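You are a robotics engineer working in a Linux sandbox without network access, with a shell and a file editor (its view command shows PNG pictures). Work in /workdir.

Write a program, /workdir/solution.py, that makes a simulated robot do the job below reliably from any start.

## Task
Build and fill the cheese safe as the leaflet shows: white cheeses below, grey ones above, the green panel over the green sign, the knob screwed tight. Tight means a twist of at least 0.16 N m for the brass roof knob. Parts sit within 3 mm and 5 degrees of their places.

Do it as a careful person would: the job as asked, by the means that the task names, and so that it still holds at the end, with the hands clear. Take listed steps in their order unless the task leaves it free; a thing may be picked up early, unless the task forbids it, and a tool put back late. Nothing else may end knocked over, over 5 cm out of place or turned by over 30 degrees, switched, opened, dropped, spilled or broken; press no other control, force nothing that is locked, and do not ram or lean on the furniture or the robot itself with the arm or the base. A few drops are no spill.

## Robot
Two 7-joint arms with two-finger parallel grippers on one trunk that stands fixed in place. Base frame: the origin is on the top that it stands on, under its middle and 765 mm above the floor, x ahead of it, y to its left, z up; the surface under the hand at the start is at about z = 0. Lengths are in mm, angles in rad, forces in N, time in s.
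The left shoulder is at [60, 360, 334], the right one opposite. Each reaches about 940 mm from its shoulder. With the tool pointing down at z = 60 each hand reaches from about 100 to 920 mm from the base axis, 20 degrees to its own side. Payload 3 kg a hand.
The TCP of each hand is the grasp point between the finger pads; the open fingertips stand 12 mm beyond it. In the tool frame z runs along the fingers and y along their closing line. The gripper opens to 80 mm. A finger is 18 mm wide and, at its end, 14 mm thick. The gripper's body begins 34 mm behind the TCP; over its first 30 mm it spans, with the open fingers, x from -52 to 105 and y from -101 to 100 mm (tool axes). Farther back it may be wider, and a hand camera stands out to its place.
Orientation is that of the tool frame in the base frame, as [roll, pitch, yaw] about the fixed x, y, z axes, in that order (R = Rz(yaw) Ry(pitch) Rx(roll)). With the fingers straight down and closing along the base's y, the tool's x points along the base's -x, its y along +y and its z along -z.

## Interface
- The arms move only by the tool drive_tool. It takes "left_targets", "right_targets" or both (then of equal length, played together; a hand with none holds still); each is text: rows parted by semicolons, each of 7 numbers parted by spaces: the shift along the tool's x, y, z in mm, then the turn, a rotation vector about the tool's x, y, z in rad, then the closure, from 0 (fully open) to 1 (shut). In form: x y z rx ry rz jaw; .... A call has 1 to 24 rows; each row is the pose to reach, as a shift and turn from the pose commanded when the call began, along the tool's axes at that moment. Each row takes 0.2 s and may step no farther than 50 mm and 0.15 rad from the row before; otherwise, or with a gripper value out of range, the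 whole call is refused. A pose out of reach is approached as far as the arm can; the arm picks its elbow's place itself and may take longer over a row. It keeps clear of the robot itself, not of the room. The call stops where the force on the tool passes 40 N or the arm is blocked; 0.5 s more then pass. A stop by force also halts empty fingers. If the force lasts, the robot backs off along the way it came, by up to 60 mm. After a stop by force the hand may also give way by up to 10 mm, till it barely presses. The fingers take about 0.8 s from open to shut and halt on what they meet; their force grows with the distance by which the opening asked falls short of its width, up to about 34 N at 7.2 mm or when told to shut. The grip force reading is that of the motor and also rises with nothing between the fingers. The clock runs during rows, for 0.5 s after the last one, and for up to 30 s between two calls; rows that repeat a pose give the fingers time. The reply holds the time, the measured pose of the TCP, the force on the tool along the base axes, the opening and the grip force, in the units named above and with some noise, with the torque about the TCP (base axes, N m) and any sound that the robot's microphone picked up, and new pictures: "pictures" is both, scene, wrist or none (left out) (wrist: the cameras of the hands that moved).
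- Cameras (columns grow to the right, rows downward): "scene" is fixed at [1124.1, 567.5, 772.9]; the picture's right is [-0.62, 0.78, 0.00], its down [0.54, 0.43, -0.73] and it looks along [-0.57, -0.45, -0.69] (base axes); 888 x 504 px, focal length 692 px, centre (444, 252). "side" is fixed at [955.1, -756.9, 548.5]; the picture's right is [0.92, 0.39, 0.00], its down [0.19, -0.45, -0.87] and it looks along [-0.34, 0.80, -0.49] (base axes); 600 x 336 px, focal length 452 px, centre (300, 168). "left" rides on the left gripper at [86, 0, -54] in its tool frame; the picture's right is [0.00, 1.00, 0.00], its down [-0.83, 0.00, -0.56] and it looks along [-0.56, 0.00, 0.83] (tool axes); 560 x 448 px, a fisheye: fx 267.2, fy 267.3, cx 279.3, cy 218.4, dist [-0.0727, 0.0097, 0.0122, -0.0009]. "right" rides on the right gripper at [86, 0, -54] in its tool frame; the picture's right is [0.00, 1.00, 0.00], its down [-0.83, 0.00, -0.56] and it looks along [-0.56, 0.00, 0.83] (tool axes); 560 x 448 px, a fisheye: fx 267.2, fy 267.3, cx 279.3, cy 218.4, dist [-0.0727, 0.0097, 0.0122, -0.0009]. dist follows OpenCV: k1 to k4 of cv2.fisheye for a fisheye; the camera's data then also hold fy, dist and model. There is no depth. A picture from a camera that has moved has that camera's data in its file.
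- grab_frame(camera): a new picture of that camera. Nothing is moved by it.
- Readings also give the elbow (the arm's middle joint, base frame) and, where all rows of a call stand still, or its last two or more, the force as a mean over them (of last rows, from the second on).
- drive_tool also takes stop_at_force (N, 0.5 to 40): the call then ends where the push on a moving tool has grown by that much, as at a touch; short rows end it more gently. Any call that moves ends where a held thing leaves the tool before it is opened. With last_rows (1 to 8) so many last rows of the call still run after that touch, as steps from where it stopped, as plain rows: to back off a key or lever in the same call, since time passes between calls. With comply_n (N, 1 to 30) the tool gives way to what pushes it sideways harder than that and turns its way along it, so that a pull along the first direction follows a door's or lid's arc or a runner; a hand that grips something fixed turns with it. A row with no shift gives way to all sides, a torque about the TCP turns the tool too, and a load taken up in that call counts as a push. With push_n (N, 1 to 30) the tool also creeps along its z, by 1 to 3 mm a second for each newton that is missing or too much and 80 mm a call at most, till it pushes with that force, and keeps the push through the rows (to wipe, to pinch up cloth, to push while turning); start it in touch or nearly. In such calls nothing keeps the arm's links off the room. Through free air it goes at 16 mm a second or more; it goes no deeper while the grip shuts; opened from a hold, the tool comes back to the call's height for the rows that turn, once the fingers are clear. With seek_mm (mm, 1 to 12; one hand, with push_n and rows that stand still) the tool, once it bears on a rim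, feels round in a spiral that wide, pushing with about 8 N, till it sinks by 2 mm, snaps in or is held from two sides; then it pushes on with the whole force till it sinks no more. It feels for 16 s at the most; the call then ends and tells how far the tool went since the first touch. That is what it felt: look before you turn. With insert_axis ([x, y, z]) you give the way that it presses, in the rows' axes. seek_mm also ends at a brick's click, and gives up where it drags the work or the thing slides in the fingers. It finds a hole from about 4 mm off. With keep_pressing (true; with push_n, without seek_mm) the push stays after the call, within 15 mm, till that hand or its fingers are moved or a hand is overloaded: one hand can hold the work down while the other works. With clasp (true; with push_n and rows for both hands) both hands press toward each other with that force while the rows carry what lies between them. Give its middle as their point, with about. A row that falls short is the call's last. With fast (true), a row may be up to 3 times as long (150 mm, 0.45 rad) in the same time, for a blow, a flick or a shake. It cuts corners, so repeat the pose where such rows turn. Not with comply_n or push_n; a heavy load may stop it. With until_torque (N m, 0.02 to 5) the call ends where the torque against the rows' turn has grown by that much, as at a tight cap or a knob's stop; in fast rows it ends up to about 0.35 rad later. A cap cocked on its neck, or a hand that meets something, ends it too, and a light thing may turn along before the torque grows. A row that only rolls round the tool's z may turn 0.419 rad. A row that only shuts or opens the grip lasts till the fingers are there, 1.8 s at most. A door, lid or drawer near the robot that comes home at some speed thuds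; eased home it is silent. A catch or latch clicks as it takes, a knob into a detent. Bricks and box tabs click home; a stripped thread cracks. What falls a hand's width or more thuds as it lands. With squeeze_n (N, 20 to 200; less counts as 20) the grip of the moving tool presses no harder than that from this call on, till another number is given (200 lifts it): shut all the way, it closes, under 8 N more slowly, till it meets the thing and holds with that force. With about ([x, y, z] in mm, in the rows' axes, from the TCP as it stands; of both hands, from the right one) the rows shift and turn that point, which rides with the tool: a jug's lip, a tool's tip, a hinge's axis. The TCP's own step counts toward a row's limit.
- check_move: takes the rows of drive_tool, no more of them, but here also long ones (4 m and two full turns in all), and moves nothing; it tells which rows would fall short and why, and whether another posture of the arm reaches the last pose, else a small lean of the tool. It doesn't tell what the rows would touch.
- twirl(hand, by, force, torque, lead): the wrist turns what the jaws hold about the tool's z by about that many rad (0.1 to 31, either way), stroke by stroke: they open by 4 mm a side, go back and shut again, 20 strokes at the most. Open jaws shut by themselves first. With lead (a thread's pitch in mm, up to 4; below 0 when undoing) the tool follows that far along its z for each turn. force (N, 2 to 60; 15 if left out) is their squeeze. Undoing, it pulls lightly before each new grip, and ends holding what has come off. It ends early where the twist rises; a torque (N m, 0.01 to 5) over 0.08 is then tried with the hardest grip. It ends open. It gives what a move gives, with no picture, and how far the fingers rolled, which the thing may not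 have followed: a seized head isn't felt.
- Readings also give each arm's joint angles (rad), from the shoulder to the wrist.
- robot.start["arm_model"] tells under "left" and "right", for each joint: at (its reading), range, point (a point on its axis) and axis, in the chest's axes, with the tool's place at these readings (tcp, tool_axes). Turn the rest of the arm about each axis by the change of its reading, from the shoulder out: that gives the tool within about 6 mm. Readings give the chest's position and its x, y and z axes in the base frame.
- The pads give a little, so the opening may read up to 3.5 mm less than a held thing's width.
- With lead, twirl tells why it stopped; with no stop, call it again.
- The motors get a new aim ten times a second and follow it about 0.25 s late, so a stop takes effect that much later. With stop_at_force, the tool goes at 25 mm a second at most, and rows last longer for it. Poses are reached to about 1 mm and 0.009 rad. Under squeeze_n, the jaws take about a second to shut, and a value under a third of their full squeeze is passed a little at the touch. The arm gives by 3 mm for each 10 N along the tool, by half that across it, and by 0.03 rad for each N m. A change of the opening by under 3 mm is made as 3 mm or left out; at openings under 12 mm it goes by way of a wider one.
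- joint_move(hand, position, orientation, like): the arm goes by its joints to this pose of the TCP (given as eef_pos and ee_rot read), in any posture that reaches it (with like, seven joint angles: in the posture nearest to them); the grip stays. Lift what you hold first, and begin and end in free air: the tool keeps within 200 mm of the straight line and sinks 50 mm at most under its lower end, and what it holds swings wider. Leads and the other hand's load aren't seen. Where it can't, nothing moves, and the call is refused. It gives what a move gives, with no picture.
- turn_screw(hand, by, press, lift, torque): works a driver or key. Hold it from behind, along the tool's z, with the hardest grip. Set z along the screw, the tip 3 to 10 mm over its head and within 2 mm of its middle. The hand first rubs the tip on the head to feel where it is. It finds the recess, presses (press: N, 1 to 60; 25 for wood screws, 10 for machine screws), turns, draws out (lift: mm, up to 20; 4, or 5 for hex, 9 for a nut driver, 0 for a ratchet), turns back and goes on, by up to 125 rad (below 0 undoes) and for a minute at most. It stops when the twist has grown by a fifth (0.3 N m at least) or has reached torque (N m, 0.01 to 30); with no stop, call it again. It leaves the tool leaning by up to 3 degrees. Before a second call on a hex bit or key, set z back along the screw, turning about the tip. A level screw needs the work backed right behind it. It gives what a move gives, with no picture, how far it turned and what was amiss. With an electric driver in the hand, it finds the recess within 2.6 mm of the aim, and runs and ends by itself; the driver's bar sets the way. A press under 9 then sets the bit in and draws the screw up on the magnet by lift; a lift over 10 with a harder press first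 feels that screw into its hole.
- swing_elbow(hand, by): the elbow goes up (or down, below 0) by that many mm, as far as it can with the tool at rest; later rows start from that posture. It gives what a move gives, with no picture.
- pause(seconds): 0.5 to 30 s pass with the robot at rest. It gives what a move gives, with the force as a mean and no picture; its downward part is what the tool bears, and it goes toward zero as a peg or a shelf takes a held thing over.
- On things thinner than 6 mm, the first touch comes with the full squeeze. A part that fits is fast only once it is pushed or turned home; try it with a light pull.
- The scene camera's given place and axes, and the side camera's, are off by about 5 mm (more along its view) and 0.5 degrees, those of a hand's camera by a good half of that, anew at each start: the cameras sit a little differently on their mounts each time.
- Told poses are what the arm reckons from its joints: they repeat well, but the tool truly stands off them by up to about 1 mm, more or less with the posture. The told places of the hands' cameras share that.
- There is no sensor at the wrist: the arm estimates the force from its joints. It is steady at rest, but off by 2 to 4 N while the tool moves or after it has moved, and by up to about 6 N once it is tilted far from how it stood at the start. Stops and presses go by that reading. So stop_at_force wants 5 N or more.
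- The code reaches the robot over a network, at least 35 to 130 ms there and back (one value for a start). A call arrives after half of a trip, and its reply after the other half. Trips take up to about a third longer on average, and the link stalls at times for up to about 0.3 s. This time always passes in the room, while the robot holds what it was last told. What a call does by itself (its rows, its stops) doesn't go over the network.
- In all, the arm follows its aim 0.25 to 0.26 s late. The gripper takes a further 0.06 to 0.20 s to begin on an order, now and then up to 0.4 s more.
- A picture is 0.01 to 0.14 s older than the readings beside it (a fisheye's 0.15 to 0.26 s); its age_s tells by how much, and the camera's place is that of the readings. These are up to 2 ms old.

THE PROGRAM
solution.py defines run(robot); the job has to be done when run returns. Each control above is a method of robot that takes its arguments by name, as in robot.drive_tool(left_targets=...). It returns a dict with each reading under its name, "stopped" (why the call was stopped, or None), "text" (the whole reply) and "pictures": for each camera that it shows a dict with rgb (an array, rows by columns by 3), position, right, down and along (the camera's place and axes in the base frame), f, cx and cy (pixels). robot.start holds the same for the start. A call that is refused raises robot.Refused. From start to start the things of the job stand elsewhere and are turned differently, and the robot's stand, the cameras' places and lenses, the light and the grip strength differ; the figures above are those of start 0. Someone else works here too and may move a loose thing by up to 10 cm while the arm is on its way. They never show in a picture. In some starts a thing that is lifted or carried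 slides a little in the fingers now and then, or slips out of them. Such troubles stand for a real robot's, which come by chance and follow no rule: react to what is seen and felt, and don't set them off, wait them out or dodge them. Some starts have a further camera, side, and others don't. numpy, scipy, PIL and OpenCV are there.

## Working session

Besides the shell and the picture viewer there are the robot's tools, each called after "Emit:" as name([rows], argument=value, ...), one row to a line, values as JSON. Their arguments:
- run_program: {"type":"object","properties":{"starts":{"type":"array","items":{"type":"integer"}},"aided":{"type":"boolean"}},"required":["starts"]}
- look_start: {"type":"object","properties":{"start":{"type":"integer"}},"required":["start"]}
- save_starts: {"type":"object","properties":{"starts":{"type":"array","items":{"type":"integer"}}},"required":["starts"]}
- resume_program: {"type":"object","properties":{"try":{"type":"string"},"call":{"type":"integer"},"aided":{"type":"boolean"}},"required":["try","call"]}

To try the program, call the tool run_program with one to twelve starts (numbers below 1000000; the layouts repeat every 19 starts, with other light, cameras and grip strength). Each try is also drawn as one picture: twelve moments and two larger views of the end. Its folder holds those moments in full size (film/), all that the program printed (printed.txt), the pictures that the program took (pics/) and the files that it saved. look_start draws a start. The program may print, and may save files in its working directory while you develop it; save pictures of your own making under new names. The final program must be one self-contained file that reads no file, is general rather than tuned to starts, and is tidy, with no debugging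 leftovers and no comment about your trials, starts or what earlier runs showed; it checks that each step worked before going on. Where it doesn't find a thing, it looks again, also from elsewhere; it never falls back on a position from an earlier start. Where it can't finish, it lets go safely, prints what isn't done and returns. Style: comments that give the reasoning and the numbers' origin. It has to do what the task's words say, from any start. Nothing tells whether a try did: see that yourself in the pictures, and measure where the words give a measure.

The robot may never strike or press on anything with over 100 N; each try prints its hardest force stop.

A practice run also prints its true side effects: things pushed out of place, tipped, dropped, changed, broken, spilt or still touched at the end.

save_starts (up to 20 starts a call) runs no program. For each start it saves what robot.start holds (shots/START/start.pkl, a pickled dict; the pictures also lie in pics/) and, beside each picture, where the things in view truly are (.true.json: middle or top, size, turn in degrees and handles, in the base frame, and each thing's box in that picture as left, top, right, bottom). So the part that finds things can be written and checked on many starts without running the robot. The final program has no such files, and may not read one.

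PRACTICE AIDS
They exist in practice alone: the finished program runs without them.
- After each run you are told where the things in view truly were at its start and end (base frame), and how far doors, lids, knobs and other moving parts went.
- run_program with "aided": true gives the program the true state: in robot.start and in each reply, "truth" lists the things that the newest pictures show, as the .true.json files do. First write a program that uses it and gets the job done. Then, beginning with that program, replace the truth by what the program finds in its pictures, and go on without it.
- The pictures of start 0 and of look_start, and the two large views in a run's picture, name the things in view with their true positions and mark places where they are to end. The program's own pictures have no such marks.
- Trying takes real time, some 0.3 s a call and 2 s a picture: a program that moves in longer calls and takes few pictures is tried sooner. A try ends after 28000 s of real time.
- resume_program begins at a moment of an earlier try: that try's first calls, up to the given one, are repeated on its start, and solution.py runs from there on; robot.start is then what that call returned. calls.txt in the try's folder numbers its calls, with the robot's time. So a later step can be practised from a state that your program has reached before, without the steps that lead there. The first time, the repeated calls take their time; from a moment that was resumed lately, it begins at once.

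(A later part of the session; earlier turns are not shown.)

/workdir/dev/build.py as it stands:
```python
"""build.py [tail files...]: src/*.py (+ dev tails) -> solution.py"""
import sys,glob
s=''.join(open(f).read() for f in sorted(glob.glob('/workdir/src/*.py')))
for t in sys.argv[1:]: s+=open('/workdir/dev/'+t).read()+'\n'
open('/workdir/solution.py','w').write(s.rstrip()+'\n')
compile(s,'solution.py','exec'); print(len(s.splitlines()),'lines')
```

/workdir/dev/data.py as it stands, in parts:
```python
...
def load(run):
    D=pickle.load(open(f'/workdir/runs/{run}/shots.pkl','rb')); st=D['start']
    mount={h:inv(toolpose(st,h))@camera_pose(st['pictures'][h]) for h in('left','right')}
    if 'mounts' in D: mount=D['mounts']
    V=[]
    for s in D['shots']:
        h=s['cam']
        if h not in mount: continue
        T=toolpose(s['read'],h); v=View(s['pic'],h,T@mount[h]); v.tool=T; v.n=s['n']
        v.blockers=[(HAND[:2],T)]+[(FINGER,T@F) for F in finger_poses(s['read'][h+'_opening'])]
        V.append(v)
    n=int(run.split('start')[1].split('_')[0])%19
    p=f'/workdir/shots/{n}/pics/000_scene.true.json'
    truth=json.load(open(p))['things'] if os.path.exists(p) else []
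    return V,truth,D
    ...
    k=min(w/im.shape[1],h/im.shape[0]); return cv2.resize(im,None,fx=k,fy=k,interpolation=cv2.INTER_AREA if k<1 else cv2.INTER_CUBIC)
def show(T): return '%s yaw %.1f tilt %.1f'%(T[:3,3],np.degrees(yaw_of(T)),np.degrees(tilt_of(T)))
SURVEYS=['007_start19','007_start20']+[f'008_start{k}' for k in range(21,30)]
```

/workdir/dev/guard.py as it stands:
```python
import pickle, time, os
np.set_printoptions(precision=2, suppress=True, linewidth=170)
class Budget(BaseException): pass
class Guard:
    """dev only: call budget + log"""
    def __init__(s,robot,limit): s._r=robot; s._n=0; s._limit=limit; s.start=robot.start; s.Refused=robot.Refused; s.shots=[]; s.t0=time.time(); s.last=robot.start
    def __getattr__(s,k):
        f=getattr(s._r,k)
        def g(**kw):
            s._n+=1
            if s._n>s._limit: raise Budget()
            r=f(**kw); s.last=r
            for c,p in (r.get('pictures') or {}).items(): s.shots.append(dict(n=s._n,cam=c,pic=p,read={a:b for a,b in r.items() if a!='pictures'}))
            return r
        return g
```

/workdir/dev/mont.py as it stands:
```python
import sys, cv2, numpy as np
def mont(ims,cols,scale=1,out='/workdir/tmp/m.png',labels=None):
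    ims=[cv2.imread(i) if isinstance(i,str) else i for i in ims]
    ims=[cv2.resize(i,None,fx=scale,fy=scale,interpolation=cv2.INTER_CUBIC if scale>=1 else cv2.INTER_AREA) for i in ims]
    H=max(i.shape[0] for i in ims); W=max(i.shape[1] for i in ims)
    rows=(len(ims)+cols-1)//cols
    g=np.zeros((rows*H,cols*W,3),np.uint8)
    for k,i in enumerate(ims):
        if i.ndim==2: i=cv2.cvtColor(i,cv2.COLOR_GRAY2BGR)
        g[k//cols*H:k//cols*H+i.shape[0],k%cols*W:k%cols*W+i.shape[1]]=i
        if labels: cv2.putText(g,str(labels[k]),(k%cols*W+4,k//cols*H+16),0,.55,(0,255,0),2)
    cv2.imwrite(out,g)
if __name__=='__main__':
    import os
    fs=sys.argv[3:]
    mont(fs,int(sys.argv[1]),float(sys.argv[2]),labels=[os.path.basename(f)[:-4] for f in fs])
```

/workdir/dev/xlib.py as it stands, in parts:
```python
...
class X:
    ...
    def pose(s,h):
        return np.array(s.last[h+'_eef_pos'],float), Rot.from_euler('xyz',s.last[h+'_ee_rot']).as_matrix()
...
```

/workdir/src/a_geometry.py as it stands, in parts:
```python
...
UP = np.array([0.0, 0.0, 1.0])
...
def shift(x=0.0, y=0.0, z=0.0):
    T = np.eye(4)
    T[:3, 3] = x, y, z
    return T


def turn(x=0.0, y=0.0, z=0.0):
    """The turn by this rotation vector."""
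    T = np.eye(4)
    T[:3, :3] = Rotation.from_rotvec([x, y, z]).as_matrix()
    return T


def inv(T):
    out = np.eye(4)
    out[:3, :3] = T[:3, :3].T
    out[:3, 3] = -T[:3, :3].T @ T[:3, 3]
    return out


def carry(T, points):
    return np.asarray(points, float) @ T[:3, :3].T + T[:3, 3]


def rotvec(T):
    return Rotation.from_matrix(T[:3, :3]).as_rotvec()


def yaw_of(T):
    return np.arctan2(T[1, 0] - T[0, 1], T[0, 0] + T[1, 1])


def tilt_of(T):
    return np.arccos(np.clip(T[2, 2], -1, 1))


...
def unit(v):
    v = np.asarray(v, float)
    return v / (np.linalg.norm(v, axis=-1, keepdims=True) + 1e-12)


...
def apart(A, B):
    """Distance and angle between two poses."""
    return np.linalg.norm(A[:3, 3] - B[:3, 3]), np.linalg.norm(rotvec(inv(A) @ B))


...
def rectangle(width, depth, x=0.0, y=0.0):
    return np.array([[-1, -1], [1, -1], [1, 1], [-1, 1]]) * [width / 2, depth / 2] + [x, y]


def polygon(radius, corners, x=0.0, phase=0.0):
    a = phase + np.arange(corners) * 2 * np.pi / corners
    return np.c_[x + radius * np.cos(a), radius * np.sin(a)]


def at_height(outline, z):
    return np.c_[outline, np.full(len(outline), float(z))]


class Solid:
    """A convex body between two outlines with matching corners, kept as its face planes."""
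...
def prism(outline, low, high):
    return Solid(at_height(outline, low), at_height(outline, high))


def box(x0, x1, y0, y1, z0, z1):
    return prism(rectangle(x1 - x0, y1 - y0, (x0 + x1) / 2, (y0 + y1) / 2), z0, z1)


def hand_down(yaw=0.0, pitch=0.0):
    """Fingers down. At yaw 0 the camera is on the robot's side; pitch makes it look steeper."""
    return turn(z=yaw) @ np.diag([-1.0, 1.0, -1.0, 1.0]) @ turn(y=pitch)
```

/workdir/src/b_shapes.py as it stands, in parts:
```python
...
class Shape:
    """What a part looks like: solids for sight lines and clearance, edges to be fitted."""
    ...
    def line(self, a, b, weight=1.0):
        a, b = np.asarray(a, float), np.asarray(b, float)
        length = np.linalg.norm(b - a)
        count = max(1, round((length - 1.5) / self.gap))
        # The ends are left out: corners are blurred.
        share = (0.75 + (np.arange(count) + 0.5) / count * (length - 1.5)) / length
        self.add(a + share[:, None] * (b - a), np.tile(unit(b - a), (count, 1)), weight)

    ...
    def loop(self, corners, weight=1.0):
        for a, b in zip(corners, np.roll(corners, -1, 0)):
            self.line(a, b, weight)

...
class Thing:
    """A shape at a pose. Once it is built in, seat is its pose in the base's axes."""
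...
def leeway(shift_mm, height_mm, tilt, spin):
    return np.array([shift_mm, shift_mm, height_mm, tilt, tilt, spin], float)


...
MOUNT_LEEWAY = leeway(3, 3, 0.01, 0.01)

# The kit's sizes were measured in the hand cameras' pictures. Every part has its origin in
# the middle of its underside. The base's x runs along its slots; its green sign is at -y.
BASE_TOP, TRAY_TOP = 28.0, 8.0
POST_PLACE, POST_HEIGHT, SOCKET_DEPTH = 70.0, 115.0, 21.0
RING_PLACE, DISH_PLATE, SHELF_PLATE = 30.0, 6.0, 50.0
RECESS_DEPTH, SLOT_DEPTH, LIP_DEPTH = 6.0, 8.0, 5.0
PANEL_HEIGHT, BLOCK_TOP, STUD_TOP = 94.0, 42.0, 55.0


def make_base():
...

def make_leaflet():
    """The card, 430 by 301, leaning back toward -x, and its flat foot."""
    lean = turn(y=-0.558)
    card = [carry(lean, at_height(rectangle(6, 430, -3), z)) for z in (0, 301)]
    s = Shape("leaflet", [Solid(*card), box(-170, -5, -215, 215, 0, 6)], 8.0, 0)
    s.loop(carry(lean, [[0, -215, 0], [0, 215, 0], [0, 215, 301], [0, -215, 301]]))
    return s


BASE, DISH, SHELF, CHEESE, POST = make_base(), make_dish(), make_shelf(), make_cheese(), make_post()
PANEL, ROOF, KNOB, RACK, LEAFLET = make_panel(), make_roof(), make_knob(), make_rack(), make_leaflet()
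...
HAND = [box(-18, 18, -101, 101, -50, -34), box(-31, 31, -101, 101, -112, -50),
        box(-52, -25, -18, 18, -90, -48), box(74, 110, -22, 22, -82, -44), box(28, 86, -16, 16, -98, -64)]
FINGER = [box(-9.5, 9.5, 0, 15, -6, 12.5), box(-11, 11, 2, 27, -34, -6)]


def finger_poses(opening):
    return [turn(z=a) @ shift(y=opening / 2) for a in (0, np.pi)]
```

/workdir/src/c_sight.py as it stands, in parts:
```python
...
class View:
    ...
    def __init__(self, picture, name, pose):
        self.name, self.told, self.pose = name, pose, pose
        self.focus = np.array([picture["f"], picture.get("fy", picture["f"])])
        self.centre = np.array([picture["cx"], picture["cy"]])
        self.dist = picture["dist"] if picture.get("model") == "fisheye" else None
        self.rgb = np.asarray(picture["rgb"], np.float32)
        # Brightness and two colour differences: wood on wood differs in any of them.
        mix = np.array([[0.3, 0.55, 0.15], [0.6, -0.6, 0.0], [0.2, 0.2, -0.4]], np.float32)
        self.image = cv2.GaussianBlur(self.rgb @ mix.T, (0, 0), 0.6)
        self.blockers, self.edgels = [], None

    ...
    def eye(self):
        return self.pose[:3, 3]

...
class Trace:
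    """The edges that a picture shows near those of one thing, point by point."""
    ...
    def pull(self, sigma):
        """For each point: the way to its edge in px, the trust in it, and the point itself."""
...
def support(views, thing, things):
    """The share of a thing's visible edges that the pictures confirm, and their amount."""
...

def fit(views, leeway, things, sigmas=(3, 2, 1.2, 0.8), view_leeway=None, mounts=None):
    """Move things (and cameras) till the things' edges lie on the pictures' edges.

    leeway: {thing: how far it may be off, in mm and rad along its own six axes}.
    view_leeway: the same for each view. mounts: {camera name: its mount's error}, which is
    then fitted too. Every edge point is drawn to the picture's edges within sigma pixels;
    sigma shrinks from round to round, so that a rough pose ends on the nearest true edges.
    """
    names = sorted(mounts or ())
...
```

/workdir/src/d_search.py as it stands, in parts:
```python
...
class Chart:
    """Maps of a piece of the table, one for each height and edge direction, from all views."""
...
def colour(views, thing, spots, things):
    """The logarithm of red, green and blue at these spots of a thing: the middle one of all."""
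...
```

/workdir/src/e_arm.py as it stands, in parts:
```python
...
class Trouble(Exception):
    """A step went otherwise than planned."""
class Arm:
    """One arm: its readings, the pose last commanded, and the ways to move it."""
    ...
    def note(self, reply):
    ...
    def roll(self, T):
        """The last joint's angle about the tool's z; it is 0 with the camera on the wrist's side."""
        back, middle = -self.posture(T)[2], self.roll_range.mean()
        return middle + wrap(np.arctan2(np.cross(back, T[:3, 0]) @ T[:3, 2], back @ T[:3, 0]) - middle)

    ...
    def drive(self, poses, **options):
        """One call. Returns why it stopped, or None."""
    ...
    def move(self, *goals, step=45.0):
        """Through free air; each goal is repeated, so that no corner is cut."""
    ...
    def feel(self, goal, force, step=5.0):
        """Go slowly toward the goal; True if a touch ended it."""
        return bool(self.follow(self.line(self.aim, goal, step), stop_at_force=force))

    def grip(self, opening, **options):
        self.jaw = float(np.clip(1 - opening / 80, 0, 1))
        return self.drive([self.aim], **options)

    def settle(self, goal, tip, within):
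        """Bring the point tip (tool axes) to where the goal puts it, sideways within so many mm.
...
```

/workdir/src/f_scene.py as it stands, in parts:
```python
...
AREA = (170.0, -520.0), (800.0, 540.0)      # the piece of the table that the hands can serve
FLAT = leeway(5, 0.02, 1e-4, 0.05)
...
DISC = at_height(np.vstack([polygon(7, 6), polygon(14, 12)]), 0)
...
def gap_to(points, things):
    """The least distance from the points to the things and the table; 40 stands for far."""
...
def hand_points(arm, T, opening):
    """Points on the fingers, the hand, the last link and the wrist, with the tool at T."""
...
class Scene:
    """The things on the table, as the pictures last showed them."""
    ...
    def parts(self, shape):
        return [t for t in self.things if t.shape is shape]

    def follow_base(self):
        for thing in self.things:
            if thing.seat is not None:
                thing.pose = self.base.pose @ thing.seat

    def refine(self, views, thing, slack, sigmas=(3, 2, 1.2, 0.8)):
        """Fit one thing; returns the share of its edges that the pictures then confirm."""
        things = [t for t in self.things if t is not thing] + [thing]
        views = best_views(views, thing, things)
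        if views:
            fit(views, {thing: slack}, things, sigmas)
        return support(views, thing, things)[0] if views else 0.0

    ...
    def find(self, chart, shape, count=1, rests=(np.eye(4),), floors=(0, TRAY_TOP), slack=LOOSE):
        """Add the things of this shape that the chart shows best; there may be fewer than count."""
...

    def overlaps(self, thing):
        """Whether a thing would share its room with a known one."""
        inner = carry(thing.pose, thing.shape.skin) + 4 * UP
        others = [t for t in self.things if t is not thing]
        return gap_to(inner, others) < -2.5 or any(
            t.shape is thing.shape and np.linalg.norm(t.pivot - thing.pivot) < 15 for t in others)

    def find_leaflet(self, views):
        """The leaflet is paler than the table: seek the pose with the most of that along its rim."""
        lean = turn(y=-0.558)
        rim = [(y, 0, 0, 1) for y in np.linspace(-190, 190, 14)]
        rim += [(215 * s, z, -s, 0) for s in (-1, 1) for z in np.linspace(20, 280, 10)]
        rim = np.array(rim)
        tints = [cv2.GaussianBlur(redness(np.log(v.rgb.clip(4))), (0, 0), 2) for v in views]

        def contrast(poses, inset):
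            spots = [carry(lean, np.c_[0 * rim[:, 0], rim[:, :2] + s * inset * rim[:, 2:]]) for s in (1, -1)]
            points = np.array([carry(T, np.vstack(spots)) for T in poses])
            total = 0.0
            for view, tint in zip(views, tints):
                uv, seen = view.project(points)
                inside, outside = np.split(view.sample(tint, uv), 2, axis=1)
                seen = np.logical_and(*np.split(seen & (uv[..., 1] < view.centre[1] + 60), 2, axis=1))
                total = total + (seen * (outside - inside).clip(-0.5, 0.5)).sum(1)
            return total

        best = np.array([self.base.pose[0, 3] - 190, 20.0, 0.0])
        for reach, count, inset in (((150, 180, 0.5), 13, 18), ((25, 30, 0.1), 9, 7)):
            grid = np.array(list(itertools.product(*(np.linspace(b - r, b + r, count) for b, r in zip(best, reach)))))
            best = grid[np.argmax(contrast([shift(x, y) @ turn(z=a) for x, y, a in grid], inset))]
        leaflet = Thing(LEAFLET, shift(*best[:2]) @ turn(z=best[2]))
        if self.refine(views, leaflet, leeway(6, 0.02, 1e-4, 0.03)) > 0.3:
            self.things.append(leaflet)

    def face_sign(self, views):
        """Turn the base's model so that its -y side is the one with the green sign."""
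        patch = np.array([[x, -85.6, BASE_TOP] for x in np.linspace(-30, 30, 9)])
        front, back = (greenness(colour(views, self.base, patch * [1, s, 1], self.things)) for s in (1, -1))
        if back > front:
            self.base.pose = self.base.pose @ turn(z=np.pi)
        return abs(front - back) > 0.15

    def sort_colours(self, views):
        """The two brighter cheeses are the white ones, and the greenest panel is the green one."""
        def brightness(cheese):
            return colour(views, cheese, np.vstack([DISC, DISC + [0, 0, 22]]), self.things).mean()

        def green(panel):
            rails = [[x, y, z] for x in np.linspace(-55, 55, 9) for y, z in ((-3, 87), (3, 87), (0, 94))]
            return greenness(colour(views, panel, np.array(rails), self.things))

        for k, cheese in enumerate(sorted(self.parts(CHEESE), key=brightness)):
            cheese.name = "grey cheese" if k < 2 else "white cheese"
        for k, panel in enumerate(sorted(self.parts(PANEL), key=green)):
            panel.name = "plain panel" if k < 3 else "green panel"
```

View /workdir/tmp/m.png

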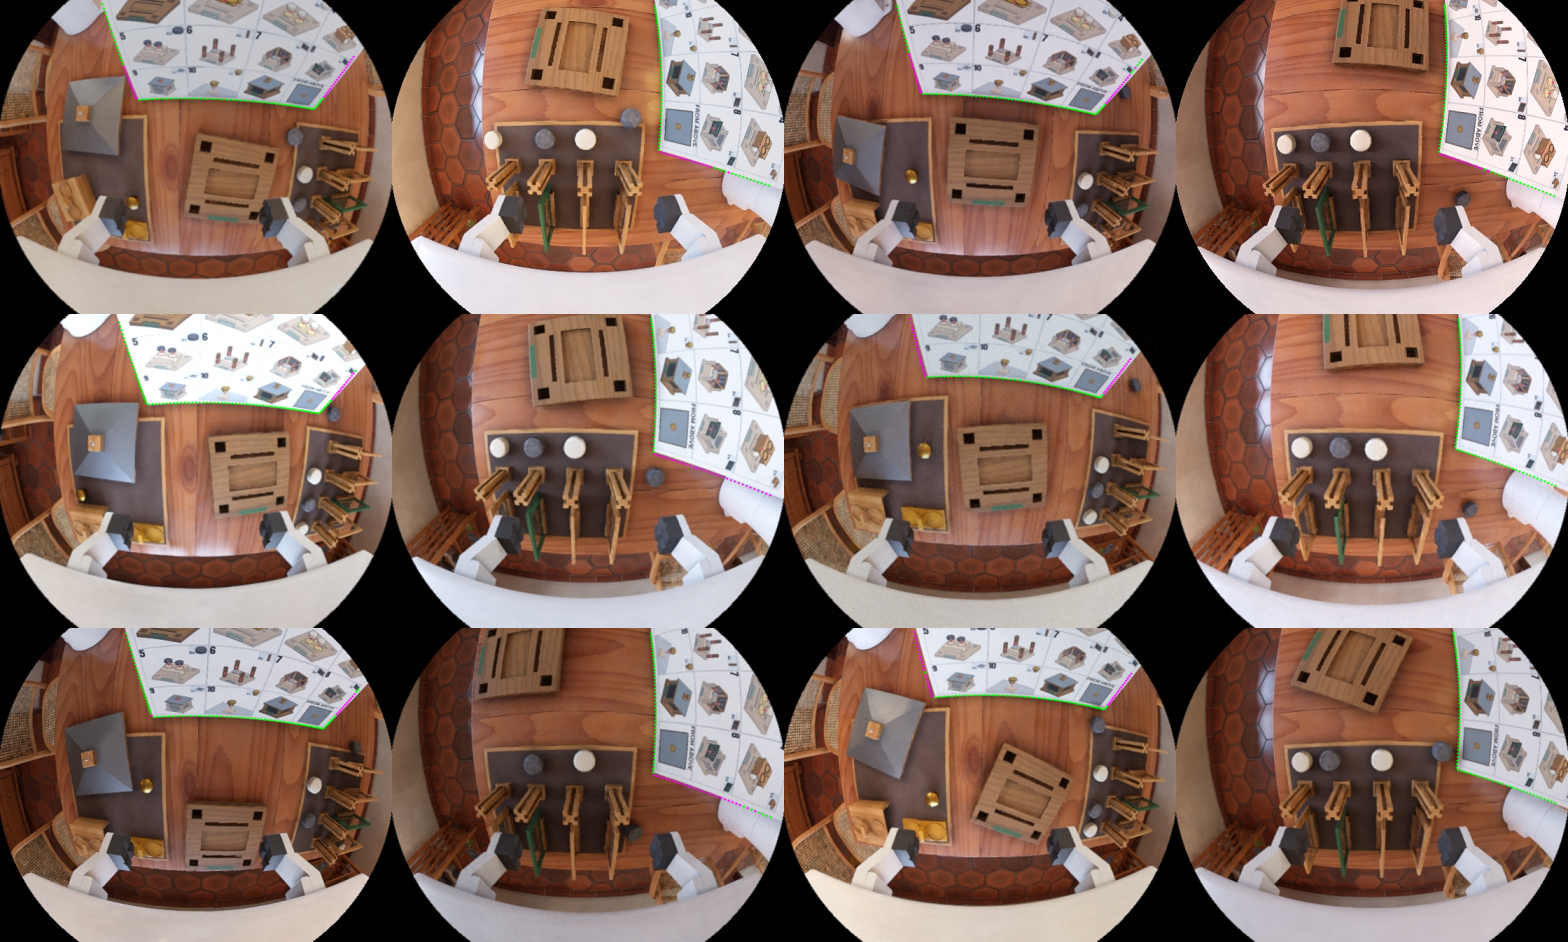

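```bash
cd /workdir; cat > /tmp/q2.py <<'E'
exec(open('/workdir/dev/data.py').read())
for run in SURVEYS[2:8]:
    V,truth,D=load(run)
    S=Scene(); S.base,=S.find(Chart(V,(400,-120),(720,170)),BASE,floors=(0,),slack=FLAT)
    fit(V,{S.base:FLAT},S.things,(4,3,2,1.2,.8),mounts={'left':np.eye(4),'right':np.eye(4)})
    S.find_leaflet(V); L=S.parts(LEAFLET)[0]; res=[]
    for w in (416,420,424,428,432):
      for a in (.54,.558,.575,.59):
        s=Shape('l',[],8.,0); s.loop(carry(turn(y=-a),[[0,-w/2,0],[0,w/2,0],[0,w/2,301],[0,-w/2,301]]))
        t=Thing(s,L.pose.copy()); fit(V,{t:leeway(6,.02,1e-4,.03)},[t]); res.append((round(support(V,t,[t])[0],2),w,a))
    print(sorted(res)[-3:],show(L.pose))
E
python /tmp/q2.py
```

```text
[(np.float64(0.65), 432, 0.54), (np.float64(0.66), 428, 0.575), (np.float64(0.68), 424, 0.54)] [361.03  49.54   0.  ] yaw 0.2 tilt 0.0
[(np.float64(0.76), 424, 0.558), (np.float64(0.76), 428, 0.59), (np.float64(0.78), 424, 0.54)] [303.7   35.34   0.  ] yaw -3.1 tilt 0.0
[(np.float64(0.68), 428, 0.575), (np.float64(0.7), 424, 0.54), (np.float64(0.72), 416, 0.54)] [356.73  60.12   0.  ] yaw -0.2 tilt 0.0
[(np.float64(0.76), 428, 0.59), (np.float64(0.77), 424, 0.558), (np.float64(0.78), 424, 0.54)] [313.47  50.49   0.  ] yaw 0.3 tilt 0.0
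[(np.float64(0.77), 424, 0.575), (np.float64(0.78), 424, 0.54), (np.float64(0.78), 424, 0.558)] [311.66  -7.33   0.  ] yaw 1.7 tilt 0.0
[(np.float64(0.71), 428, 0.54), (np.float64(0.71), 432, 0.54), (np.float64(0.72), 424, 0.54)] [352.41   9.67   0.  ] yaw -3.4 tilt 0.0
```

```bash
cd /workdir; python - <<'E'
p='src/b_shapes.py'
s=open(p).read()
a=s.index('def make_leaflet'); b=s.index('BASE, DISH, SHELF')
s=s[:a]+'''def make_leaflet():
    """The card, 424 by 301, leaning back toward -x, and its flat foot."""
    card = [carry(LEAFLET_LEAN, at_height(rectangle(6, 424, -3), z)) for z in (0, 301)]
    s = Shape("leaflet", [Solid(*card), box(-170, -5, -212, 212, 0, 6)], 8.0, 0)
    s.loop(carry(LEAFLET_LEAN, [[0, -212, 0], [0, 212, 0], [0, 212, 301], [0, -212, 301]]))
    return s


'''+s[b:]
s=s.replace("PANEL_HEIGHT, BLOCK_TOP, STUD_TOP = 94.0, 42.0, 55.0\n","PANEL_HEIGHT, BLOCK_TOP, STUD_TOP = 94.0, 42.0, 55.0\nLEAFLET_LEAN = turn(y=-0.55)\n")
s=s.replace('''def finger_poses''','''ARM = Shape("arm", HAND + [box(-11, 11, -67, 67, -34, 12.5), prism(polygon(95, 8), -330, -112)], 8.0, 0)


def finger_poses''').replace("-34, -6)]\n\n\nARM","-34, -6)]\nARM")
open(p,'w').write(s)

p='src/f_scene.py'
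s=open(p).read()
s=s.replace("        lean = turn(y=-0.558)\n","").replace("carry(lean, np.c_","carry(LEAFLET_LEAN, np.c_").replace("(215 * s, z","(212 * s, z")
s=s.replace("others = [t for t in self.things if t is not thing]\n        return gap_to","others = [t for t in self.things if t is not thing and t.shape is not RACK]\n        return gap_to")
s=s.replace('''    def overlaps(self, thing):''','''    def find_in_rack(self, views):
        """Posts and panels are sought first in the rack's holders."""
        for rack in self.parts(RACK):
            for x in (-120, -40, 40, 120):
                for shape, place in ((POST, shift(x, 0, TRAY_TOP)), (PANEL, shift(x, 104, TRAY_TOP) @ turn(z=np.pi / 2))):
                    self.things.append(Thing(shape, rack.pose @ place))
        for thing in self.parts(POST) + self.parts(PANEL):
            thing.rating = self.refine(views, thing, leeway(3, 0.02, 0.02, 0.05))
            if thing.rating < 0.5:
                self.things.remove(thing)

    def overlaps(self, thing):''')
s=s.replace('''    def follow_base(self):
        for thing in self.things:
            if thing.seat is not None:
                thing.pose = self.base.pose @ thing.seat

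''','''    def built(self):
        return [t for t in self.things if t.seat is not None]

    def refine_safe(self, views, slack, sigmas=(3, 2, 1.2, 0.8)):
        """Fit the base together with all that is built on it; returns the share confirmed."""
        fit(views, {self.base: slack}, self.things, sigmas, riders=self.built())
        shares = np.array([support(views, t, self.things) for t in [self.base] + self.built()])
        return shares[:, 0] @ shares[:, 1] / (shares[:, 1].sum() + 3)

''')
open(p,'w').write(s)

p='src/c_sight.py'
s=open(p).read()
a=s.index('def fit(')
s=s[:a]+'''def fit(views, slack, things, sigmas=(3, 2, 1.2, 0.8), mounts=None, riders=()):
    """Move things till their edges lie on the pictures' edges.

    slack: {thing: how far it may be off, in mm and rad along its own six axes}.
    riders: things that keep their seats on the first of these. mounts: {camera name: its
    mount's error}, which is then fitted too. Every edge point is drawn to the picture's
    edges within sigma pixels; sigma shrinks from round to round, so that a rough pose ends
    on the nearest true edges.
    """
    names = sorted(mounts or ())
    items = list(slack) + names
    block = {item: slice(6 * k, 6 * k + 6) for k, item in enumerate(items)}
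    stiff = 1 / np.concatenate(list(slack.values()) + [MOUNT_LEEWAY] * len(names)) ** 2
    moved = np.zeros(6 * len(items))

    def columns(T, about, points, gradient):
        return np.c_[gradient @ T[:3, :3], np.cross(points - about, gradient) @ T[:3, :3]]

    for sigma in sigmas:
        traces = [Trace(v, t, things, np.ceil(2.5 * sigma + 2)) for v in views for t in [*slack, *riders]]
        traces = [t for t in traces if len(t.local)]
        for _ in range(4):
            normal, right = np.diag(stiff), -stiff * moved
            for trace in traces:
                view, thing = trace.view, trace.thing if trace.thing in slack else items[0]
                way, total, points, uv = trace.pull(sigma)
                gradient = trace.gradient(points, uv)
                rows = np.zeros((len(way), len(moved)))
                rows[:, block[thing]] = columns(thing.pose, thing.pivot, points, gradient)
                if view.name in block:
                    rows[:, block[view.name]] = -columns(view.pose, view.eye, points, gradient)
                # Neighbouring points err alike, so each counts as less sure than it is.
                weight = trace.weight * total / (total + 0.15) / max(sigma, 1.0) ** 2
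                normal += rows.T @ (rows * weight[:, None])
                right += rows.T @ (way * weight)
            step = np.linalg.solve(normal, right)
            moved += step
            for thing in slack:
                s, pivot = step[block[thing]], thing.shape.pivot
                thing.pose = thing.pose @ shift(*(pivot + s[:3])) @ turn(*s[3:]) @ shift(*-pivot)
            for rider in riders:
                rider.pose = items[0].pose @ rider.seat
            for name in names:
                change = shift(*step[block[name]][:3]) @ turn(*step[block[name]][3:])
                mounts[name] = mounts[name] @ change
                for view in views:
                    if view.name == name:
                        view.pose = view.pose @ change


'''
s=s.replace("self.name, self.told, self.pose = name, pose, pose","self.name, self.pose = name, pose")
open(p,'w').write(s)
E
cat > src/g_job.py <<'E'
# ---------------------------------------------------------------- the job

class Step:
    """One part's place. seat: in the base's axes; entry: how far above it the part first
    meets its guide; play: how far beside the middle it still goes in."""

    def __init__(self, name, seat, entry, play):
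        self.name, self.seat, self.entry, self.play, self.part = name, seat, entry, play, None


def leaflet_steps():
    """The leaflet's pictures 2 to 10; its first one is the base, which lies ready."""
    dish, shelf = BASE_TOP - RECESS_DEPTH, BASE_TOP - SLOT_DEPTH
    roof = BASE_TOP + PANEL_HEIGHT - LIP_DEPTH
    rings = (-RING_PLACE, RING_PLACE)
    steps = [Step("dish", shift(z=dish), RECESS_DEPTH, 0.6)]
    steps += [Step("white cheese", shift(x, 0, dish + DISH_PLATE), 4, 2.0) for x in rings]
    steps += [Step("shelf", shift(z=shelf), SLOT_DEPTH, 0.5)]
    steps += [Step("grey cheese", shift(x, 0, shelf + SHELF_PLATE), 4, 2.0) for x in rings]
    steps += [Step("post", shift(x, y, BASE_TOP - SOCKET_DEPTH), SOCKET_DEPTH, 0.3)
              for x, y in rectangle(2 * POST_PLACE, 2 * POST_PLACE)]
    steps += [Step("plain panel" if k < 4 else "green panel", turn(z=k * np.pi / 2) @ shift(0, -POST_PLACE, BASE_TOP),
                   PANEL_HEIGHT, 0.5) for k in (1, 2, 3, 4)]
    steps += [Step("roof", shift(z=roof), LIP_DEPTH, 0.9)]
    return steps + [Step("knob", shift(z=roof + BLOCK_TOP), STUD_TOP - BLOCK_TOP, 0.6)]


class Grasp:
    """A way to take a part: the tool's pose in the part's axes, and the opening to come with."""

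    def __init__(self, arm, part, hold, width, opening):
        self.arm, self.part, self.hold, self.width, self.opening = arm, part, hold, width, opening

    def pose(self, above=0.0):
        """The tool's pose, or that so far back on the way in, which runs along the pads."""
        T = self.part.pose @ self.hold
        return shift(*above * unit(UP - T[:3, 1] * T[2, 1])) @ T


class Job:
    def __init__(self, robot):
        self.scene, self.steps = Scene(), leaflet_steps()
        self.left, self.right = Arm(robot, "left"), Arm(robot, "right")
        self.arms = self.left, self.right

    # ------------------------------------------------------------ getting about

    def other(self, arm):
        return self.right if arm is self.left else self.left

    def room(self, arm, T, opening=None, without=(), laden=True):
        """The gap between the hand at T, with what it holds, and everything else."""
        things = [t for t in self.scene.things if t is not arm.held and t not in without]
        points = hand_points(arm, T, arm.opening if opening is None else opening)
        if arm.held and laden:
            points = np.vstack([points, carry(T @ arm.in_hand, arm.held.shape.skin)])
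        return gap_to(points, things + [Thing(ARM, self.other(arm).pose)])

    def travel(self, arm, goal):
        """Up, across and down, no higher than is needed to pass everything by 14 mm."""
        start, opening = arm.aim, max(arm.opening, 80 * (1 - arm.jaw))
        ends = min(self.room(arm, start, opening), self.room(arm, goal, opening))

        def raised(T, height):
            T = shift(z=max(0, height - T[2, 3])) @ T
            inward = unit((arm.shoulder - T[:3, 3]) * [1, 1, 0])
            # High up the arm reaches less far.
            return min((shift(*inward * d) @ T for d in range(0, 81, 20)), key=lambda P: max(arm.strain(P), 0.9))

        def free(A, B, gap):
            return all(self.room(arm, T, opening) > gap for T in arm.line(A, B, 15, 0.1))

        for height in np.arange(min(start[2, 3], goal[2, 3]), 420, 15):
            A, B = (raised(T, height) if T[2, 3] < height else T for T in (start, goal))
            if free(A, B, 14) and free(start, A, min(ends, 3) - 1) and free(B, goal, min(ends, 3) - 1):
                stops = [T for T in (A, B) if T is not start and T is not goal]
                return arm.move(*stops, goal, step=30 if arm.held else 45)
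        raise Trouble("there is no free way for the %s hand" % arm.name)

    def park(self, arm):
        rest = shift(430, arm.side * 420, 300) @ hand_down()
        if apart(arm.aim, rest)[0] > 5:
            self.travel(arm, rest)

    def view_from(self, arm, eye, yaw=0.0, pitch=0.35):
        """The tool's pose that puts its camera at eye."""
        T = hand_down(yaw, pitch)
        return shift(*(np.array(eye, float) - T[:3, :3] @ arm.mount[:3, 3])) @ T

    # ------------------------------------------------------------ finding the kit

    def overview(self):
        """Steep pictures of the whole table, from well above the leaflet's top edge."""
        views = []
        for arm, eyes in ((self.right, ((560, -20, 380, 0), (400, -60, 400, 0), (430, -280, 350, 0), (600, -280, 350, 0))),
                          (self.left, ((600, 340, 370, 0), (380, 380, 380, 0), (500, 170, 370, 1.5)))):
            for *eye, yaw in eyes:
                self.travel(arm, self.view_from(arm, eye, yaw))
                views.append(arm.look())
        return views

    def calibrate(self, views):
        """Each hand looks at the base from three sides; only the true mounts make these agree."""
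        base = self.scene.base
        for arm in self.arms:
            self.park(self.other(arm))
            for yaw in -arm.side * np.array([0, 0.5, 1]) * np.pi:
                eye = base.pivot + turn(z=yaw)[:3, :3] @ [-110, 0, 200]
                pose = self.view_from(arm, eye, yaw, 0)
                if arm.strain(pose) < 1:
                    self.travel(arm, pose)
                    views.append(arm.look())
        errors = {arm.name: np.eye(4) for arm in self.arms}
        fit(views, {base: FLAT}, self.scene.things, (6, 4, 3, 2, 1.2, 0.8), mounts=errors)
        for arm in self.arms:
            arm.mount = arm.mount @ errors[arm.name]
            log('mount', arm.name, errors[arm.name][:3, 3], np.degrees(rotvec(errors[arm.name])), [round(support([v], base, self.scene.things)[0], 2) for v in views if v.name == arm.name])  #D

    def survey(self):
        scene, views = self.scene, self.overview()
        found = scene.find(Chart(views, *AREA), BASE, floors=(0,), slack=FLAT)
        if not found:
            raise Trouble("the base was not found")
        scene.base = found[0]
        scene.find_leaflet(views)
        self.calibrate(views)
        scene.wood = colour(views, scene.base, np.vstack([DISC + [x, 0, BASE_TOP] for x in (-75, 75)]), scene.things)
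        if not scene.face_sign(views):
            raise Trouble("the green sign was not found")
        chart = Chart(views, *AREA, things=scene.parts(LEAFLET))
        scene.find(chart, RACK, floors=(0,), slack=FLAT)
        scene.find_in_rack(views)
        for shape, count in KIT:
            if len(scene.parts(shape)) < count:
                scene.find(chart, shape, count - len(scene.parts(shape)))
        scene.sort_colours(views)
        for t in scene.things: log('  ', t.name, show(t.pose), '%.2f' % getattr(t, 'rating', 0))  #D

    # ------------------------------------------------------------ choosing a grasp

    def effort(self, arm, poses, opening, without, wanted):
        """What speaks against these poses of the hand, or infinity."""
        strain = max(arm.strain(T) for T in poses)
        if strain >= 1:
            return np.inf
        gap = 40
        for T in poses:
            gap = min(gap, self.room(arm, T, opening, without, laden=False))
            if gap < 1.5:
                return np.inf
        return 8 * strain ** 2 + 0.12 * max(0, wanted - gap) ** 2

    def set_downs(self, arm, step, part, hold, width):
        """The seats, among those that look alike, where this hold suits: (effort, seat)."""
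        options = []
        for twin in part.shape.twins:
            T = self.scene.base.pose @ step.seat @ twin @ hold
            if T[2, 2] < -0.4:
                poses = [shift(z=z) @ T for z in (0, 15, step.entry + 30)]
                options.append((self.effort(arm, poses, width + 10, [part], 7), step.seat @ twin))
        return options

    def plan(self, step, parts):
        """The easiest grasp of any of these parts that also suits the step's place."""
        best, least = None, np.inf
        for part in parts:
            arm = self.left if part.pivot[1] > self.scene.base.pivot[1] else self.right
            for hold, width, cost in part.shape.grasps:
                cost += 6 * tilt_of(hold @ turn(x=np.pi))
                if cost < least:
                    cost += min([np.inf] + [c for c, _ in self.set_downs(arm, step, part, hold, width)])
                for twin, (spare, extra) in itertools.product(part.shape.twins, ((16, 0), (9, 4))):
                    grasp = Grasp(arm, part, twin @ hold, width, width + spare)
                    if cost + extra < least and grasp.pose()[2, 2] < -0.4:
                        poses = [grasp.pose(z) for z in (0, 15, 35, 60, 90)]
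                        total = cost + extra + 0.4 * abs(arm.roll(poses[0]) + arm.side * -0.6)
                        total += self.effort(arm, poses, grasp.opening, [part], 7)
                        if total < least:
                            best, least = grasp, total
        log('plan', step.name, best and (best.arm.name, show(best.part.pose), 'pitch %.0f' % np.degrees(tilt_of(best.pose() @ turn(x=np.pi))), 'open', best.opening), 'cost %.1f' % least)  #D
        return best

    # ------------------------------------------------------------ taking a part

    def pick(self, grasp):
        arm, part, scene = grasp.arm, grasp.part, self.scene
        self.park(self.other(arm))
        arm.jaw = 1 - grasp.opening / 80
        # The lower look is taken with the fingertips 12 mm over the part's top.
        low = carry(part.pose, part.shape.skin)[:, 2].max() - grasp.pose()[2, 3] + 24
        self.travel(arm, grasp.pose(low + 55))
        views = [arm.look()]
        old = part.pose  #D
        share = scene.refine(views, part, leeway(3, 0.05, 0.005, 0.05), (4, 3, 2, 1.2, 0.8))
        log('  look1 %.2f' % share, delta(old, part.pose)); old = part.pose  #D
        if share < 0.4:
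            raise Trouble("the %s is not where it was" % part.name)
        arm.move(grasp.pose(low), step=20)
        views.append(arm.look())
        share = scene.refine(views, part, leeway(2, 0.5, 0.02, 0.05))
        log('  look2 %.2f' % share, delta(old, part.pose), show(part.pose))  #D
        if share < 0.4:
            raise Trouble("the %s is not where it was" % part.name)
        arm.settle(grasp.pose(low - 6), np.zeros(3), 0.5)
        goal = shift(*(grasp.pose()[:3, 3] - grasp.pose(low - 6)[:3, 3])) @ arm.aim
        if arm.feel(goal, 7):
            raise Trouble("the fingers met something beside the %s" % part.name)
        # Cheese is held with the softest grip there is.
        arm.grip(0, squeeze_n=20 if part.shape is CHEESE else 200)
        log('  grip', arm.opening, arm.force, 'off', delta(grasp.pose(), arm.pose))  #D
        if not grasp.width - 4 < arm.opening < grasp.width + 2:
            raise Trouble("the fingers did not close on the %s" % part.name)
        part.pose = part.pose @ grasp.hold @ inv(grasp.hold)
        arm.held, arm.in_hand, arm.width = part, inv(arm.pose) @ part.pose, arm.opening
        arm.move(shift(*(grasp.pose(25)[:3, 3] - grasp.pose()[:3, 3])) @ arm.aim, step=6)

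    # ------------------------------------------------------------ setting it in

    def see_held(self, arm, view):
        """Fit the held part. One picture tells its height worse than the grasp did."""
        part = arm.held
        old = part.pose  #D
        self.scene.refine([view], part, leeway(3, 3, 0.05, 0.05), (6, 4, 2, 1.2, 0.8)); free = part.pose; part.pose = old  #D
        share = self.scene.refine([view], part, leeway(2, 0.03, 0.02, 0.03), (6, 4, 2, 1.2, 0.8))
        log('  held %.2f' % share, delta(old, part.pose), 'free', delta(old, free))  #D
        arm.in_hand = inv(arm.pose) @ part.pose
        if share < 0.35:
            raise Trouble("the %s is not in the hand as it was" % part.name)

    def see_safe(self, view):
        old = self.scene.base.pose  #D
        share = self.scene.refine_safe([view], leeway(3, 0.3, 0.002, 0.02))
        log('  safe %.2f' % share, delta(old, self.scene.base.pose), 'z %.2f tilt %.2f' % (self.scene.base.pose[2, 3], np.degrees(tilt_of(self.scene.base.pose))))  #D
        if share < 0.35:
            raise Trouble("the safe is not where it was")

    def place(self, arm, step):
        part, scene = arm.held, self.scene
        hold = inv(arm.in_hand)
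        options = self.set_downs(arm, step, part, hold, arm.width)
        effort, seat = min(options, key=lambda o: o[0] + 0.3 * abs(arm.roll(scene.base.pose @ o[1] @ hold) - arm.roll(arm.aim)))
        if effort == np.inf:
            raise Trouble("the %s cannot be set in as it is held" % part.name)

        def over(height):
            return shift(z=step.entry + height) @ scene.base.pose @ seat @ inv(arm.in_hand)

        def tip():
            return carry(arm.in_hand @ inv(seat) @ step.seat, np.zeros(3))

        first = over(36 if part.shape is CHEESE else 20)
        if part.shape is ROOF:
            first = first @ shift(x=-35)
        self.travel(arm, first)
        view = arm.look()
        self.see_held(arm, view)
        self.see_safe(view)
        if step.play < 1 and part.shape is not ROOF:
            arm.move(over(3), step=10)
            view = arm.look()
            self.see_held(arm, view)
            self.see_safe(view)
        for attempt in range(3):
            arm.settle(over(2.5), tip(), step.play / 2.5)
            log('  settled', delta(scene.base.pose @ seat, part.pose))  #D
            if self.insert(arm, step):
                break
            view = arm.look()
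            self.see_held(arm, view)
            self.see_safe(view)
            log('  blocked at', delta(scene.base.pose @ seat, part.pose))  #D
            arm.drive([arm.aim] * 4, push_n=10, seek_mm=3, insert_axis=list(-arm.aim[2, :3]))
            log('  seek', arm.reply['text'][:200].split('clock')[0], delta(scene.base.pose @ seat, part.pose), arm.force)  #D
            if self.height(arm, step) < step.entry - 1.5 and self.insert(arm, step):
                break
        else:
            raise Trouble("the %s does not go in" % part.name)
        if part.shape is KNOB:
            self.screw(arm)
        arm.grip(arm.width + 12)
        arm.held, part.seat, step.part = None, seat, part
        part.pose = scene.base.pose @ seat
        arm.move(shift(z=45) @ arm.aim, step=10)
        self.check(arm.look(), step)

    def height(self, arm, step):
        """How far the held part is above its seat."""
        return arm.held.pivot[2] - carry(self.scene.base.pose @ step.seat, arm.held.shape.pivot)[2]

    def insert(self, arm, step):
        """Lower the part. Stops act 0.25 s late, so it creeps where it may touch."""
        legs = [(step.entry - 3, 1), (3, 4), (-4, 1)]
        if arm.held.shape is CHEESE:
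            legs = [(0.3, 2)]
        for height, pace in legs:
            way = self.height(arm, step) - height
            if way > 0:
                touched = arm.feel(shift(z=-way) @ arm.aim, 7, pace)
                log('    to %.1f: h %.1f' % (height, self.height(arm, step)), touched, arm.force, delta(self.scene.base.pose @ step.seat, arm.held.pose)[:22])  #D
                if touched or self.height(arm, step) > height + 2:
                    break
        return self.height(arm, step) < min(2.5, step.entry - 2) or arm.held.shape is KNOB

    def screw(self, arm):
        reply = arm.robot.twirl(hand=arm.name, by=20, force=20, torque=0.2, lead=1.0)
        arm.note(reply)
        arm.aim = arm.pose
        log(reply['text'][:500], arm.pose[:3, 3], arm.force)  #D

    def check(self, view, step):
        part = step.part
        self.see_safe(view)
        seen = Thing(part.shape, part.pose)
        self.scene.things.remove(part)
        share = self.scene.refine([view], seen, leeway(3, 3, 0.05, 0.05))
        self.scene.things.append(part)
        log('  check %.2f' % share, delta(part.pose, seen.pose))  #D

    def do(self, step):
        parts = [t for t in self.scene.things if t.name == step.name and t.seat is None]
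        grasp = self.plan(step, parts)
        if not grasp:
            raise Trouble("no %s can be reached" % step.name)
        self.pick(grasp)
        self.place(grasp.arm, step)


KIT = (ROOF, 1), (SHELF, 1), (DISH, 1), (KNOB, 1), (POST, 4), (PANEL, 4), (CHEESE, 4)


E
cat > dev/t_dev.py <<'E'
import json
G=None
def log(*a): print(*a,flush=True)
def show(T): return '%s yaw %.1f tilt %.1f'%(T[:3,3].round(1),np.degrees(yaw_of(T)),np.degrees(tilt_of(T)))
def delta(A,B): return '%s %s'%((B[:3,3]-A[:3,3]).round(2),np.degrees(rotvec(B@inv(A))).round(2))
SHAPES={s.name:s for s in (BASE,DISH,SHELF,CHEESE,POST,PANEL,ROOF,KNOB,RACK,LEAFLET)}
def state(job):
    T=job.scene.things
    return dict(things=[(t.shape.name,t.name,t.pose,t.seat) for t in T],wood=job.scene.wood,done=[T.index(s.part) if s.part in T else None for s in job.steps],
                mounts={a.name:a.mount for a in job.arms},arms={a.name:(a.aim,a.jaw) for a in job.arms},n=G._n)
def restore(job,st):
    for sh,name,pose,seat in st['things']:
        t=Thing(SHAPES[sh],pose); t.name=name; t.seat=seat; job.scene.things.append(t)
    job.scene.base=job.scene.parts(BASE)[0]; job.scene.wood=st['wood']
    for s,k in zip(job.steps,st['done']): s.part=None if k is None else job.scene.things[k]
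    for a in job.arms: a.mount=st['mounts'][a.name]; a.aim,a.jaw=st['arms'][a.name]
def run(robot):
    global G
    cfg=json.load(open('/workdir/tmp/cfg.json'))
    G=Guard(robot,cfg.get('budget',900)); states={}
    start=robot.start
    if cfg.get('resume'):
        D=pickle.load(open('/workdir/runs/%s/shots.pkl'%cfg['resume'][0],'rb')); start=D['start']
        G.start={**start,**{k:v for k,v in robot.start.items() if k!='pictures'}}
    job=Job(G); frames=[]
    look=Arm.look
    def spy(arm):
        v=look(arm); G.shots[-1]['state']=state(job); return v
    Arm.look=spy
    try:
        if cfg.get('resume'): G._n=cfg['resume'][1]; restore(job,D['states'][G._n])
        else: job.survey()
        for k,step in enumerate(job.steps[:cfg.get('steps',99)]):
            if step.part: continue
            states[G._n]=state(job)
            log('=== step',k,step.name,'call',G._n,'t %.0f real %.0f'%(G.last['clock'],time.time()-G.t0))
            job.do(step)
        for a in job.arms: job.park(a)
    except (Trouble,Budget) as e: log('TROUBLE',repr(e),'call',G._n)
    finally:
        pickle.dump(dict(shots=G.shots,start=start,states=states,mounts={a.name:a.mount for a in job.arms}),open('shots.pkl','wb'))
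        print('real %.0f'%(time.time()-G.t0)); print('.\n'*1)
E
echo '{"steps":99}' > tmp/cfg.json; python dev/build.py guard.py t_dev.py
```

```text
1413 lines
```

Emit:
run_program(starts=[21])

```text
start 21: the program ran to its end; ended at 113 s after 52 calls; force stops 0; side effects: none; picture: runs/009_start21/film.png
truly, at the start (base frame, mm): cheese safe base middle [517.0, 66.0, 14.0], turned 95.0 degrees; goat cheese dish middle [674.0, -198.0, 26.0], turned 89.0 degrees; cheese safe shelf middle [653.0, -337.0, 48.0], turned 89.0 degrees; white goat cheese middle [684.0, 245.0, 19.0], turned 89.0 degrees; white goat cheese middle [524.0, 248.0, 19.0], turned 89.0 degrees; ash goat cheese middle [604.0, 246.0, 19.0], turned 89.0 degrees; ash goat cheese middle [354.0, 313.0, 11.0], turned -162.0 degrees; grooved corner post middle [685.0, 304.0, 66.0], turned 89.0 degrees; grooved corner post middle [605.0, 306.0, 66.0], turned 89.0 degrees; grooved corner post middle [525.0, 308.0, 66.0], turned 89.0 degrees; grooved corner post middle [445.0, 310.0, 66.0], turned 89.0 degrees; plain gauze panel middle [447.0, 413.0, 55.0], turned 89.0 degrees; plain gauze panel middle [527.0, 412.0, 55.0], turned 89.0 degrees; plain gauze panel middle [687.0, 408.0, 55.0], turned 89.0 degrees; green gauze panel middle [607.0, 410.0, 55.0], turned 89.0 degrees; cheese safe roof middle [436.0, -278.0, 36.0], turned 84.0 degrees
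truly, at the end (base frame, mm): cheese safe base middle [517.0, 66.0, 14.0], turned 95.0 degrees; goat cheese dish middle [518.0, 67.0, 41.0], turned 96.0 degrees; cheese safe shelf middle [653.0, -337.0, 48.0], turned 89.0 degrees; white goat cheese middle [684.0, 245.0, 19.0], turned 89.0 degrees; white goat cheese middle [524.0, 248.0, 19.0], turned 89.0 degrees; ash goat cheese middle [604.0, 246.0, 19.0], turned 89.0 degrees; ash goat cheese middle [354.0, 313.0, 11.0], turned -162.0 degrees; grooved corner post middle [685.0, 304.0, 66.0], turned 89.0 degrees; grooved corner post middle [605.0, 306.0, 66.0], turned 89.0 degrees; grooved corner post middle [525.0, 308.0, 66.0], turned 89.0 degrees; grooved corner post middle [445.0, 310.0, 66.0], turned 89.0 degrees; plain gauze panel middle [447.0, 413.0, 55.0], turned 89.0 degrees; plain gauze panel middle [527.0, 412.0, 55.0], turned 89.0 degrees; plain gauze panel middle [687.0, 408.0, 55.0], turned 89.0 degrees; green gauze panel middle [607.0, 410.0, 55.0], turned 89.0 degrees; cheese safe roof middle [436.0, -278.0, 36.0], turned 84.0 degrees
np.float64(0.8), np.float64(0.85), np.float64(0.83), np.float64(0.81), np.float64(0.82)]
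mount right [-2.12  1.77 -1.87] [-0.14  0.28  0.52] [np.float64(0.84), np.float64(0.84), np.float64(0.75), np.float64(0.82), np.float64(0.85), np.float64(0.84), np.float64(0.77)]
   base [517.4  66.4  -0. ] yaw 95.4 tilt 0.0 0.98
   leaflet [359.1  46.4   0. ] yaw 0.1 tilt 0.0 0.00
   rack [565.3 307.   -0. ] yaw -1.2 tilt 0.0 0.96
   post [445.8 309.    8. ] yaw -1.0 tilt 0.2 0.73
   plain panel [447.1 414.1   8. ] yaw 88.6 tilt 0.2 0.72
   post [525.2 308.6   8. ] yaw -3.5 tilt 0.3 0.70
   plain panel [527.5 411.5   8. ] yaw 88.7 tilt 0.2 0.72
   post [604.5 306.3   8. ] yaw -0.9 tilt 0.4 0.76
   green panel [609.8 409.9   8. ] yaw 88.7 tilt 1.5 0.69
   post [686.  304.5   8. ] yaw -2.8 tilt 0.3 0.72
   plain panel [687.  408.4   8. ] yaw 88.5 tilt 0.3 0.70
   roof [ 436.2 -278.1    8.7] yaw 83.9 tilt 0.3 1.25
   shelf [ 653.3 -337.8    8.8] yaw 88.7 tilt 0.9 1.20
   dish [ 674.1 -197.9    9.4] yaw 88.5 tilt 0.8 1.12
   knob [ 565.7 -356.1    8.2] yaw -2.6 tilt 2.3 1.16
   white cheese [683.1 244.4   8.3] yaw 0.1 tilt 4.4 1.36
   white cheese [523.9 248.3   8.6] yaw -3.8 tilt 3.2 1.28
   grey cheese [603.5 246.1   8.5] yaw 2.6 tilt 3.7 1.09
   grey cheese [353.9 313.3  -0.3] yaw -0.7 tilt 0.6 1.03
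=== step 0 dish call 29 t 57 real 81
plan dish ('right', '[ 674.1 -197.9    9.4] yaw 88.5 tilt 0.8', 'pitch 1', 'open', 28) cost 0.4
  look1 0.63 [ 0.61  0.4  -0.01] [ 0.19  0.11 -0.01]
  look2 0.64 [-0.07  0.12  0.04] [ 0.49 -0.4   0.36] [ 674.6 -197.4    9.5] yaw 88.8 tilt 0.1
  grip 11.9 [-1.9 -0.6  0.5] off [0.06 0.28 0.12] [ 0.04  0.2  -0.1 ]
  held 0.51 [-0.09  0.03  0.01] [ 0.01 -0.66 -0.22] free [-0.22  0.07  0.47] [ 0.15 -1.11 -0.18]
  safe 0.74 [ 0.03 -0.05  0.02] [-0.    0.1   0.14] z 0.01 tilt 0.10
  held 0.56 [-0.12  0.08  0.  ] [ 0.13 -0.06  0.13] free [-0.25  0.08  0.38] [ 0.2  -0.35  0.14]
  safe 0.72 [-0.04  0.01  0.05] [ 0.02 -0.04 -0.03] z 0.06 tilt 0.06
  settled [0.14 0.16 8.43] [ 0.13 -0.18  0.22]
    to 3.0: h 3.3 False [-1.  -0.8 -1.7] [ 0.24 -0.14  3.33] [ 
    to 3.0: h 2.9 False [-1.3 -0.8 -1.4] [ 0.14 -0.24  2.93] [ 
    to -4.0: h 2.3 True [-1.7 -1.1  0.3] [0.55 0.22 2.33] [ 0.0
  safe 0.64 [-0.12 -0.05  0.16] [-0.05 -0.04 -0.1 ] z 0.22 tilt 0.04
  check 0.63 [-0.11  0.26  0.18] [-0.41  5.05  0.09]
=== step 1 white cheese call 52 t 112 real 151
plan white cheese None cost inf
TROUBLE Trouble('no white cheese can be reached') call 52
real 152
.
```

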